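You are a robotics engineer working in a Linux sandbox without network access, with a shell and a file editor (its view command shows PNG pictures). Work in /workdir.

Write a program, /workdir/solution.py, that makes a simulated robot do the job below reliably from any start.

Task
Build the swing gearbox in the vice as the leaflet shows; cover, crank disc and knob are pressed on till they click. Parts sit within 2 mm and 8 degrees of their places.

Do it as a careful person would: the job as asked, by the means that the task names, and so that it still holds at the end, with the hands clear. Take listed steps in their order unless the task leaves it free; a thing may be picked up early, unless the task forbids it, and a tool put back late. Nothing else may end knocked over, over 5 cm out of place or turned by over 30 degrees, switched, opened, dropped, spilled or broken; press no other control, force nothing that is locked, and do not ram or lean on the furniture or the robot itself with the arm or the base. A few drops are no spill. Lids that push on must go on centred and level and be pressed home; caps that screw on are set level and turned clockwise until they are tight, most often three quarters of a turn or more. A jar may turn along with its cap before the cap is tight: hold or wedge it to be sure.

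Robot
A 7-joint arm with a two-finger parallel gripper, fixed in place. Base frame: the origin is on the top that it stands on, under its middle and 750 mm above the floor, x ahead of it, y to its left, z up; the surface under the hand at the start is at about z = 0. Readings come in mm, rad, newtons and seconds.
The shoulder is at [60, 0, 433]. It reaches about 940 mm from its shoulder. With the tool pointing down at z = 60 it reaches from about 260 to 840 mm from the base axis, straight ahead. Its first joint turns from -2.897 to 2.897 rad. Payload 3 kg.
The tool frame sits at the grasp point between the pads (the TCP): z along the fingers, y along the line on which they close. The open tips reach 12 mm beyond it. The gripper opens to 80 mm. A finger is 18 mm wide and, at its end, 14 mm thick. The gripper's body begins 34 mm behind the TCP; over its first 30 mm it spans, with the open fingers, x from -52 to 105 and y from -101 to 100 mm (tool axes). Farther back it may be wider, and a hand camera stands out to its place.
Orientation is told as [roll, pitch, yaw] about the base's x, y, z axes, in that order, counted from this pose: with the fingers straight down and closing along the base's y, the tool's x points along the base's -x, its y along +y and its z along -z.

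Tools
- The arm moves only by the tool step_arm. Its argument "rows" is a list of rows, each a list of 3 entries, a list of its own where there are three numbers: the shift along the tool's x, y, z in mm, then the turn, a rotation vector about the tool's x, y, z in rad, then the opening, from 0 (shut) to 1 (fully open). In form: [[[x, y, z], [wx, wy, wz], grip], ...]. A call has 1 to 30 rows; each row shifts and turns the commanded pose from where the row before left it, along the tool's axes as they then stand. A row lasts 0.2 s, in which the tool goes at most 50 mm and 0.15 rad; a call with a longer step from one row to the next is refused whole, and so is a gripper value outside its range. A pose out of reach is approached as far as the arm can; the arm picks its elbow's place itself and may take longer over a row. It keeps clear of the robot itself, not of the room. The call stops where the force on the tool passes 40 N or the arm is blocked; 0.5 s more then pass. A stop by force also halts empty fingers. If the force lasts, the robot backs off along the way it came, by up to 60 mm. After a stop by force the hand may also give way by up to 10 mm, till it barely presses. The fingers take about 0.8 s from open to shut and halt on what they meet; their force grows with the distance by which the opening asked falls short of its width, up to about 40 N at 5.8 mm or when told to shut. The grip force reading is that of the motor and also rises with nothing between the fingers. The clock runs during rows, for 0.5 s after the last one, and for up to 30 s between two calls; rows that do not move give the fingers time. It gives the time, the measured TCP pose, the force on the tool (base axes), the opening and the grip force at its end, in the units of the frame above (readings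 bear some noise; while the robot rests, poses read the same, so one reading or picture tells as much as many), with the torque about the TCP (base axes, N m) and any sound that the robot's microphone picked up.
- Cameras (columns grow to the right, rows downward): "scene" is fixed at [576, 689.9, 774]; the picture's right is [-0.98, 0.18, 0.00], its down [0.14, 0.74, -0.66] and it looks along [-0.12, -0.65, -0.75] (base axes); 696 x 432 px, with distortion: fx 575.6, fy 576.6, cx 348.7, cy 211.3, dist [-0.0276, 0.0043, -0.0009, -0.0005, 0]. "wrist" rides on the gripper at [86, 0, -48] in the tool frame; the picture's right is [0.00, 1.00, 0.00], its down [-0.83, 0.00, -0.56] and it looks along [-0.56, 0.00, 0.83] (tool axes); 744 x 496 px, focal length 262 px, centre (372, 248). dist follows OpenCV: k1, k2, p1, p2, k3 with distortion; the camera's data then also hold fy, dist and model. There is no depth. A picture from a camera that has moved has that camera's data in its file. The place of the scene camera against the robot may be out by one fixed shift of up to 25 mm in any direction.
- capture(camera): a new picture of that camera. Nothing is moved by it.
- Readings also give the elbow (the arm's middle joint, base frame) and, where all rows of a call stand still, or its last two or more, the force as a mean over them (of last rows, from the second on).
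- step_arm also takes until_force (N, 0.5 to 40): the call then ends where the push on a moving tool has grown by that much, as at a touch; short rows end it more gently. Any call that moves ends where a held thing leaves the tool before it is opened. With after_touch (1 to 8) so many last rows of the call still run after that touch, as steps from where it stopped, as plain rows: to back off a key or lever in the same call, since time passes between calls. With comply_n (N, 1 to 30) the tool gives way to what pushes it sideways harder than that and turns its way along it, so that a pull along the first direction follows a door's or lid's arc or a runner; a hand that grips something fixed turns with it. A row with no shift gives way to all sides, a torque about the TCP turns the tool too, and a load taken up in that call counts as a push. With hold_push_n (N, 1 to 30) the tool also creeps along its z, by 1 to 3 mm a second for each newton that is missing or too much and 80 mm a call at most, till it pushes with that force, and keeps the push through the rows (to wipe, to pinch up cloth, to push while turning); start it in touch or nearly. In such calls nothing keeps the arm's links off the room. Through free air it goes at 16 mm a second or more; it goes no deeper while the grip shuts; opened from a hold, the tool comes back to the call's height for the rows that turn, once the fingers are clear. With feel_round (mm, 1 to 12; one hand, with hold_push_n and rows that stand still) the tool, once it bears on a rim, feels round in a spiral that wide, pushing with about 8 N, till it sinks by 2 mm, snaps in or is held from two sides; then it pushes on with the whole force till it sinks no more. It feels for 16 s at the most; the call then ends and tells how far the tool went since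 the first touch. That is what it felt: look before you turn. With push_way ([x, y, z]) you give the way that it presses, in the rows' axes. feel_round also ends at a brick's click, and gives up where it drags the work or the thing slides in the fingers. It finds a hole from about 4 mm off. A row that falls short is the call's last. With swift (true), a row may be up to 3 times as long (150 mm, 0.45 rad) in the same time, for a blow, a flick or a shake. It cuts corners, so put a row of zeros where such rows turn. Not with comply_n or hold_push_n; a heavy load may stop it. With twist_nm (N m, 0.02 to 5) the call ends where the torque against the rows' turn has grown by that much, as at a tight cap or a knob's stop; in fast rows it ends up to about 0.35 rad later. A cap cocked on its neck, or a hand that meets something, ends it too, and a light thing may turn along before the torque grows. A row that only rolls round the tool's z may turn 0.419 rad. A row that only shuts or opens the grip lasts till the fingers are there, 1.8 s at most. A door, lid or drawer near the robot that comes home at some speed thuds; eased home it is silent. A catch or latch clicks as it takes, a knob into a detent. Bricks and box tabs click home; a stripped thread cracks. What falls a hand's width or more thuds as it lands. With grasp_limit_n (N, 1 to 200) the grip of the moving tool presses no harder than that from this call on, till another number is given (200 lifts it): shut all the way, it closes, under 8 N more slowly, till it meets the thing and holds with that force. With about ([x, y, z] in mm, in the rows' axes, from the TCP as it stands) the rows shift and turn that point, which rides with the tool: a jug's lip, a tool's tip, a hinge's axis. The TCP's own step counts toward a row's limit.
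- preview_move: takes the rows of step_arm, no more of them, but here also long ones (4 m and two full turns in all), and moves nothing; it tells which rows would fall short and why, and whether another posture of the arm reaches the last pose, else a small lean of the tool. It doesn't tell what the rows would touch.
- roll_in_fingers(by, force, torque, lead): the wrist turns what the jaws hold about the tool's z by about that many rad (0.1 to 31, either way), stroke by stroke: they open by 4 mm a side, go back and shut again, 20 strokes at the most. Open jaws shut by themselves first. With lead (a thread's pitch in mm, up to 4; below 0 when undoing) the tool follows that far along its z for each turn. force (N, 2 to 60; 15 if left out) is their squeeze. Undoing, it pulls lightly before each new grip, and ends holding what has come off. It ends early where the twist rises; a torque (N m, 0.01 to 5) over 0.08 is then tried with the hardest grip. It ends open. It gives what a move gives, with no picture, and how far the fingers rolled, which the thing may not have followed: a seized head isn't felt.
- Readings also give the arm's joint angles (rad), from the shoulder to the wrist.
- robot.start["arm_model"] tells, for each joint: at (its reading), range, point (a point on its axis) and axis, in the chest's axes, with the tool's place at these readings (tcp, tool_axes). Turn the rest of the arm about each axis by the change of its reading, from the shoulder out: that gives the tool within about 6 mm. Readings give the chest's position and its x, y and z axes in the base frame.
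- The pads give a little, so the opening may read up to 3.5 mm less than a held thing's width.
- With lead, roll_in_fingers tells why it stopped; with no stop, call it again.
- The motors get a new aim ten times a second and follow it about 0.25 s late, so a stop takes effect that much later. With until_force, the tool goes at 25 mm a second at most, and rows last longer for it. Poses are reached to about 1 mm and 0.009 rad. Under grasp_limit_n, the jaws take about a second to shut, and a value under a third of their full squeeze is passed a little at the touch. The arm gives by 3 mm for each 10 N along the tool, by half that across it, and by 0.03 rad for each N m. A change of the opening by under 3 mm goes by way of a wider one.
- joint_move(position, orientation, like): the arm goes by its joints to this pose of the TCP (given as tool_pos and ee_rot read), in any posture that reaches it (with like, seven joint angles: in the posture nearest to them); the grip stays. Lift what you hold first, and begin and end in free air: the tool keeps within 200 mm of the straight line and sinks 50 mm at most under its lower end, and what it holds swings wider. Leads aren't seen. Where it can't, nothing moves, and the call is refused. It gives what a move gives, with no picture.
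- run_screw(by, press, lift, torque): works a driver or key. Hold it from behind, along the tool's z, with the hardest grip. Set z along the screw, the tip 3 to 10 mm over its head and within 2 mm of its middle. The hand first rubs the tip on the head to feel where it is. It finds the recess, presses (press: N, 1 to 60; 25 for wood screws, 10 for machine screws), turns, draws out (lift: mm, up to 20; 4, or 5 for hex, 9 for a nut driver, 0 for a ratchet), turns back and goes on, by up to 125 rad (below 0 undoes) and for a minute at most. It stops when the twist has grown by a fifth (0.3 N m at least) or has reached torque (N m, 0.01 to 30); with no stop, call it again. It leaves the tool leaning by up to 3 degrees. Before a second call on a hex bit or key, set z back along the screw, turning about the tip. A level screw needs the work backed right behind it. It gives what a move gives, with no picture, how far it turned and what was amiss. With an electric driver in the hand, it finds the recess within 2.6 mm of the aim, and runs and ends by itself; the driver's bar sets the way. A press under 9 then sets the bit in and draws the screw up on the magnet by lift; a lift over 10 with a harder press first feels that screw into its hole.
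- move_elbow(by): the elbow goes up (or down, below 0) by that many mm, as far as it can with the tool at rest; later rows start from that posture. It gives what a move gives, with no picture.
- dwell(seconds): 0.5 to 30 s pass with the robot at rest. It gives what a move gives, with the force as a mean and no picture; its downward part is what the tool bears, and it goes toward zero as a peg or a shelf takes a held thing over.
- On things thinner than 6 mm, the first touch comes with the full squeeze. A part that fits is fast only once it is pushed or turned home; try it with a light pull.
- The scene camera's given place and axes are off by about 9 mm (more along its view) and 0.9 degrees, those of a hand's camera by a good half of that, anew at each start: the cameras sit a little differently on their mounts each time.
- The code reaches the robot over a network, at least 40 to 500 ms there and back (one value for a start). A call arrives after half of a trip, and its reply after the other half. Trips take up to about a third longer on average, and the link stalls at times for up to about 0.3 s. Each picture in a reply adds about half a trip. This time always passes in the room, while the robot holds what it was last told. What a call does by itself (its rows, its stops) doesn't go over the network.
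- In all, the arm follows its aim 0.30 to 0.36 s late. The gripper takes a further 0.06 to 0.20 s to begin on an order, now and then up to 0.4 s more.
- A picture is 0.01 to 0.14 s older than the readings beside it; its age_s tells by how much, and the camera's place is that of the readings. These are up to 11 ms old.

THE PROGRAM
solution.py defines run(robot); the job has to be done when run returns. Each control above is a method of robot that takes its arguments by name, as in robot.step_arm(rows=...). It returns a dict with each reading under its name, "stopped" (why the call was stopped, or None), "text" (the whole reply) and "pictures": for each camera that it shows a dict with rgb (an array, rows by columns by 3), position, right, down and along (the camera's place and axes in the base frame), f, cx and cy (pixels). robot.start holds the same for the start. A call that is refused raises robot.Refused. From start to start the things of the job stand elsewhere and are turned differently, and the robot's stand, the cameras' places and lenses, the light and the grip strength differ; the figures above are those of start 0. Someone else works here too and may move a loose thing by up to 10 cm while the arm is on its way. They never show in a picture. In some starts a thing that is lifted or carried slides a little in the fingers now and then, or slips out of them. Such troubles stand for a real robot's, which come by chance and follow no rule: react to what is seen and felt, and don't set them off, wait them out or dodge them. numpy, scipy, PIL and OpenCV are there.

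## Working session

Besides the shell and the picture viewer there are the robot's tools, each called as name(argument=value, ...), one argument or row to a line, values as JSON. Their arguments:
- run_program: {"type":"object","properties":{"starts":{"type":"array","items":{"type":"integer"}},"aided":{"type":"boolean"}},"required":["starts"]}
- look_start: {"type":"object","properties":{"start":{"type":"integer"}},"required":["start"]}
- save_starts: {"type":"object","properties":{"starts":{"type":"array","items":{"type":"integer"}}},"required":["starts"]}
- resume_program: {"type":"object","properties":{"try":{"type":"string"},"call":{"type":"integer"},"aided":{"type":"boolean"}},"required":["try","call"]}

Start 0 reads:
time_s: 0.0
tool_pos: [471.7, 288.5, 310.2]
ee_rot: [0.0, 0.0, 0.0]
ft_force: [0.1, -0.1, -0.7]
ft_torque: [0.0, -0.02, -0.02]
grip_width: 80.1
grip_force: 0.1
joint angles: [0.609, 0.04, 0.002, 2.361, 0.0, 0.74, 0.611]
elbow: [138.4, 54.1, 742.4]
chest position: [0.1, 0.2, 433.0]
chest axes: [[1.0, 0.0, 0.0], [0.0, 1.0, 0.0], [0.0, 0.0, 1.0]]
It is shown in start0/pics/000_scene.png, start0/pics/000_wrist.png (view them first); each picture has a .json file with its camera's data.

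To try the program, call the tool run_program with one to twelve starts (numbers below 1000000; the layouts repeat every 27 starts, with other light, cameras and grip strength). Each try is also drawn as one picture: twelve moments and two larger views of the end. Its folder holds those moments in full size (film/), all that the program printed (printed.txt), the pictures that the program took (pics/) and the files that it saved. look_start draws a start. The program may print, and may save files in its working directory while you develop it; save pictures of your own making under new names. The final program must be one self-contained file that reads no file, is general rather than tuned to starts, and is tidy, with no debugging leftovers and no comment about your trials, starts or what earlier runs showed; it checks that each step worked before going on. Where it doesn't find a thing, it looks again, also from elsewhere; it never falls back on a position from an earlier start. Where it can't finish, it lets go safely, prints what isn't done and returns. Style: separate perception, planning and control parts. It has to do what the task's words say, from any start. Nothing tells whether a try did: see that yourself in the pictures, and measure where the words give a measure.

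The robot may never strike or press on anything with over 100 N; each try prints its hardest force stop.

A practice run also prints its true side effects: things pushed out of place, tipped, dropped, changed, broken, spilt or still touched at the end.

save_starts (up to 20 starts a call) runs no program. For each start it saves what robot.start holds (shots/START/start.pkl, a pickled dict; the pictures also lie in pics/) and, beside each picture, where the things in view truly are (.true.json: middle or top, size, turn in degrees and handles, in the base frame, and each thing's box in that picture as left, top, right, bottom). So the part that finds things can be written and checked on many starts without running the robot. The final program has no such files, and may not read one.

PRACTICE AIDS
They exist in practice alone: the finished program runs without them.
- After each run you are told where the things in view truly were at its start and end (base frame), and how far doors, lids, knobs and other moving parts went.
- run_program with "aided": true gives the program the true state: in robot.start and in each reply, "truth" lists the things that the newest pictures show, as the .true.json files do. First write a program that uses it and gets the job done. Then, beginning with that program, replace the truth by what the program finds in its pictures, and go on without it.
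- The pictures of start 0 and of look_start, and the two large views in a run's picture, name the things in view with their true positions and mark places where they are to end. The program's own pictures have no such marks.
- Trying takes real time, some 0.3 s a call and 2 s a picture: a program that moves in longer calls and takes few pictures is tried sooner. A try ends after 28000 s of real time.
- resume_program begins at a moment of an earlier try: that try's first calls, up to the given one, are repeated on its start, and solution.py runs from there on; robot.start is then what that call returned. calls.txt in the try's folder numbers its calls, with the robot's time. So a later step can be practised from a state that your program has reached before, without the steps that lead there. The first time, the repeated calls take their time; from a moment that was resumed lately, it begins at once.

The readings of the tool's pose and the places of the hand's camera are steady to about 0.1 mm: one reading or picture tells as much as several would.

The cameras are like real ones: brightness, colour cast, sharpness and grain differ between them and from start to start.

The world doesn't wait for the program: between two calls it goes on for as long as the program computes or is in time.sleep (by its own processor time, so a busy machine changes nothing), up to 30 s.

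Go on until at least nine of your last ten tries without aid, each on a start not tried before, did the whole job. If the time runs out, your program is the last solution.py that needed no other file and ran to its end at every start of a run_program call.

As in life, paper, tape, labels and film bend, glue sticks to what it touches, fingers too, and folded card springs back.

```bash
cd /workdir; ls -laR . | head -50; cat start0/pics/*.json; nproc; free -g; python -V; pip list 2>/dev/null
```

```text
.:
total 16
drwxr-xr-x  4 agent agent 4096 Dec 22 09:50 .
drwxr-xr-x 22 root  root  4096 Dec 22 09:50 ..
drwxr-xr-x  2 agent agent 4096 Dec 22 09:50 pics
drwxr-xr-x  3 agent agent 4096 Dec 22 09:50 start0

./pics:
total 8
drwxr-xr-x 2 agent agent 4096 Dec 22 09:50 .
drwxr-xr-x 4 agent agent 4096 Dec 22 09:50 ..

./start0:
total 12
drwxr-xr-x 3 agent agent 4096 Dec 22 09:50 .
drwxr-xr-x 4 agent agent 4096 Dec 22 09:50 ..
drwxr-xr-x 2 agent agent 4096 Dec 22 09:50 pics

./start0/pics:
total 884
drwxr-xr-x 2 agent agent   4096 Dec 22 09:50 .
drwxr-xr-x 3 agent agent   4096 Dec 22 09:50 ..
-rw-r--r-- 1 agent agent    275 Jan  1  1970 000_scene.json
-rw-r--r-- 1 agent agent 405107 Jan  1  1970 000_scene.png
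-rw-r--r-- 1 agent agent    194 Jan  1  1970 000_wrist.json
-rw-r--r-- 1 agent agent 480530 Jan  1  1970 000_wrist.png
{"position": [576.0, 689.9, 774.0], "right": [-0.9832, 0.1827, 0.0], "down": [0.1378, 0.7417, -0.6565], "along": [-0.1199, -0.6454, -0.7544], "f": 575.6, "cx": 348.7, "cy": 211.3, "fy": 576.6, "dist": [-0.0276, 0.0043, -0.0009, -0.0005, 0], "model": "radial", "age_s": 0.043}{"position": [385.9, 288.4, 358.6], "right": [-0.0005, 1.0, -0.0004], "down": [0.8266, 0.0007, 0.5629], "along": [0.5629, -0.0001, -0.8266], "f": 262.1, "cx": 372.0, "cy": 248.0, "age_s": 0.035}2
               total        used        free      shared  buff/cache   available
Mem:               3           0           3           0           0           3
Swap:              0           0           0
Python 3.13.15
```

View /workdir/start0/pics/000_scene.png

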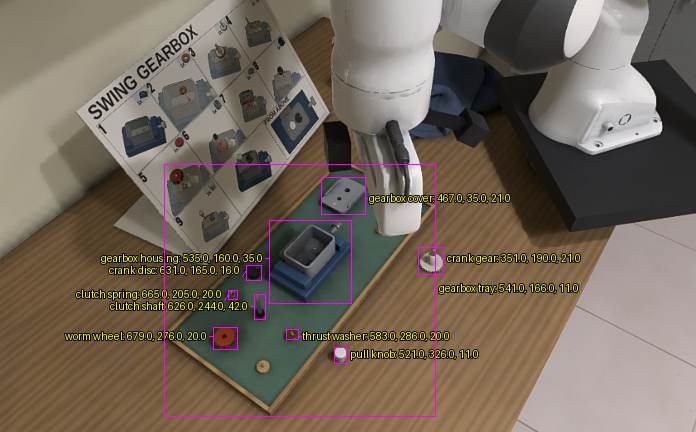

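View /workdir/start0/pics/000_wrist.png

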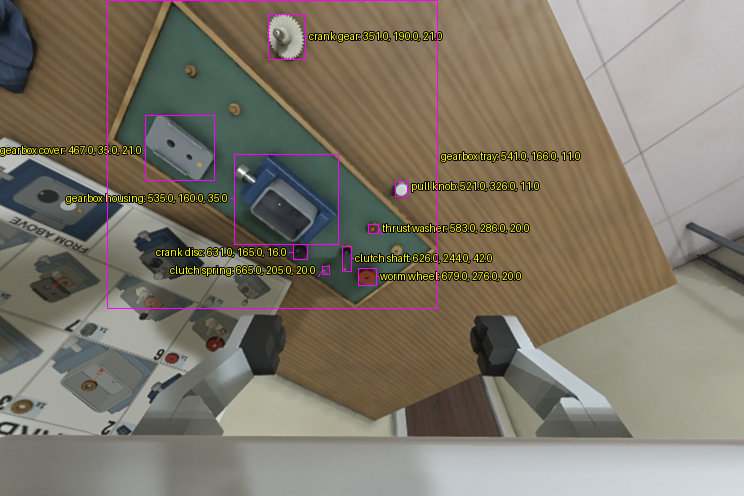

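save_starts(
  starts=[0,1,2,3,4,5,6,7,8,9,10,11,12,13,14,15,16,17,18,19],
)

```text
shots/0: start.pkl, pics/000_scene.true.json, pics/000_wrist.true.json
shots/1: start.pkl, pics/000_scene.true.json, pics/000_wrist.true.json
shots/2: start.pkl, pics/000_scene.true.json, pics/000_wrist.true.json
shots/3: start.pkl, pics/000_scene.true.json, pics/000_wrist.true.json
shots/4: start.pkl, pics/000_scene.true.json, pics/000_wrist.true.json
shots/5: start.pkl, pics/000_scene.true.json, pics/000_wrist.true.json
shots/6: start.pkl, pics/000_scene.true.json, pics/000_wrist.true.json
shots/7: start.pkl, pics/000_scene.true.json, pics/000_wrist.true.json
shots/8: start.pkl, pics/000_scene.true.json, pics/000_wrist.true.json
shots/9: start.pkl, pics/000_scene.true.json, pics/000_wrist.true.json
shots/10: start.pkl, pics/000_scene.true.json, pics/000_wrist.true.json
shots/11: start.pkl, pics/000_scene.true.json, pics/000_wrist.true.json
shots/12: start.pkl, pics/000_scene.true.json, pics/000_wrist.true.json
shots/13: start.pkl, pics/000_scene.true.json, pics/000_wrist.true.json
shots/14: start.pkl, pics/000_scene.true.json, pics/000_wrist.true.json
shots/15: start.pkl, pics/000_scene.true.json, pics/000_wrist.true.json
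shots/16: start.pkl, pics/000_scene.true.json, pics/000_wrist.true.json
shots/17: start.pkl, pics/000_scene.true.json, pics/000_wrist.true.json
shots/18: start.pkl, pics/000_scene.true.json, pics/000_wrist.true.json
shots/19: start.pkl, pics/000_scene.true.json, pics/000_wrist.true.json
```

save_starts(
  starts=[20,21,22,23,24,25,26,27],
)

```text
shots/20: start.pkl, pics/000_scene.true.json, pics/000_wrist.true.json
shots/21: start.pkl, pics/000_scene.true.json, pics/000_wrist.true.json
shots/22: start.pkl, pics/000_scene.true.json, pics/000_wrist.true.json
shots/23: start.pkl, pics/000_scene.true.json, pics/000_wrist.true.json
shots/24: start.pkl, pics/000_scene.true.json, pics/000_wrist.true.json
shots/25: start.pkl, pics/000_scene.true.json, pics/000_wrist.true.json
shots/26: start.pkl, pics/000_scene.true.json, pics/000_wrist.true.json
shots/27: start.pkl, pics/000_scene.true.json, pics/000_wrist.true.json
```

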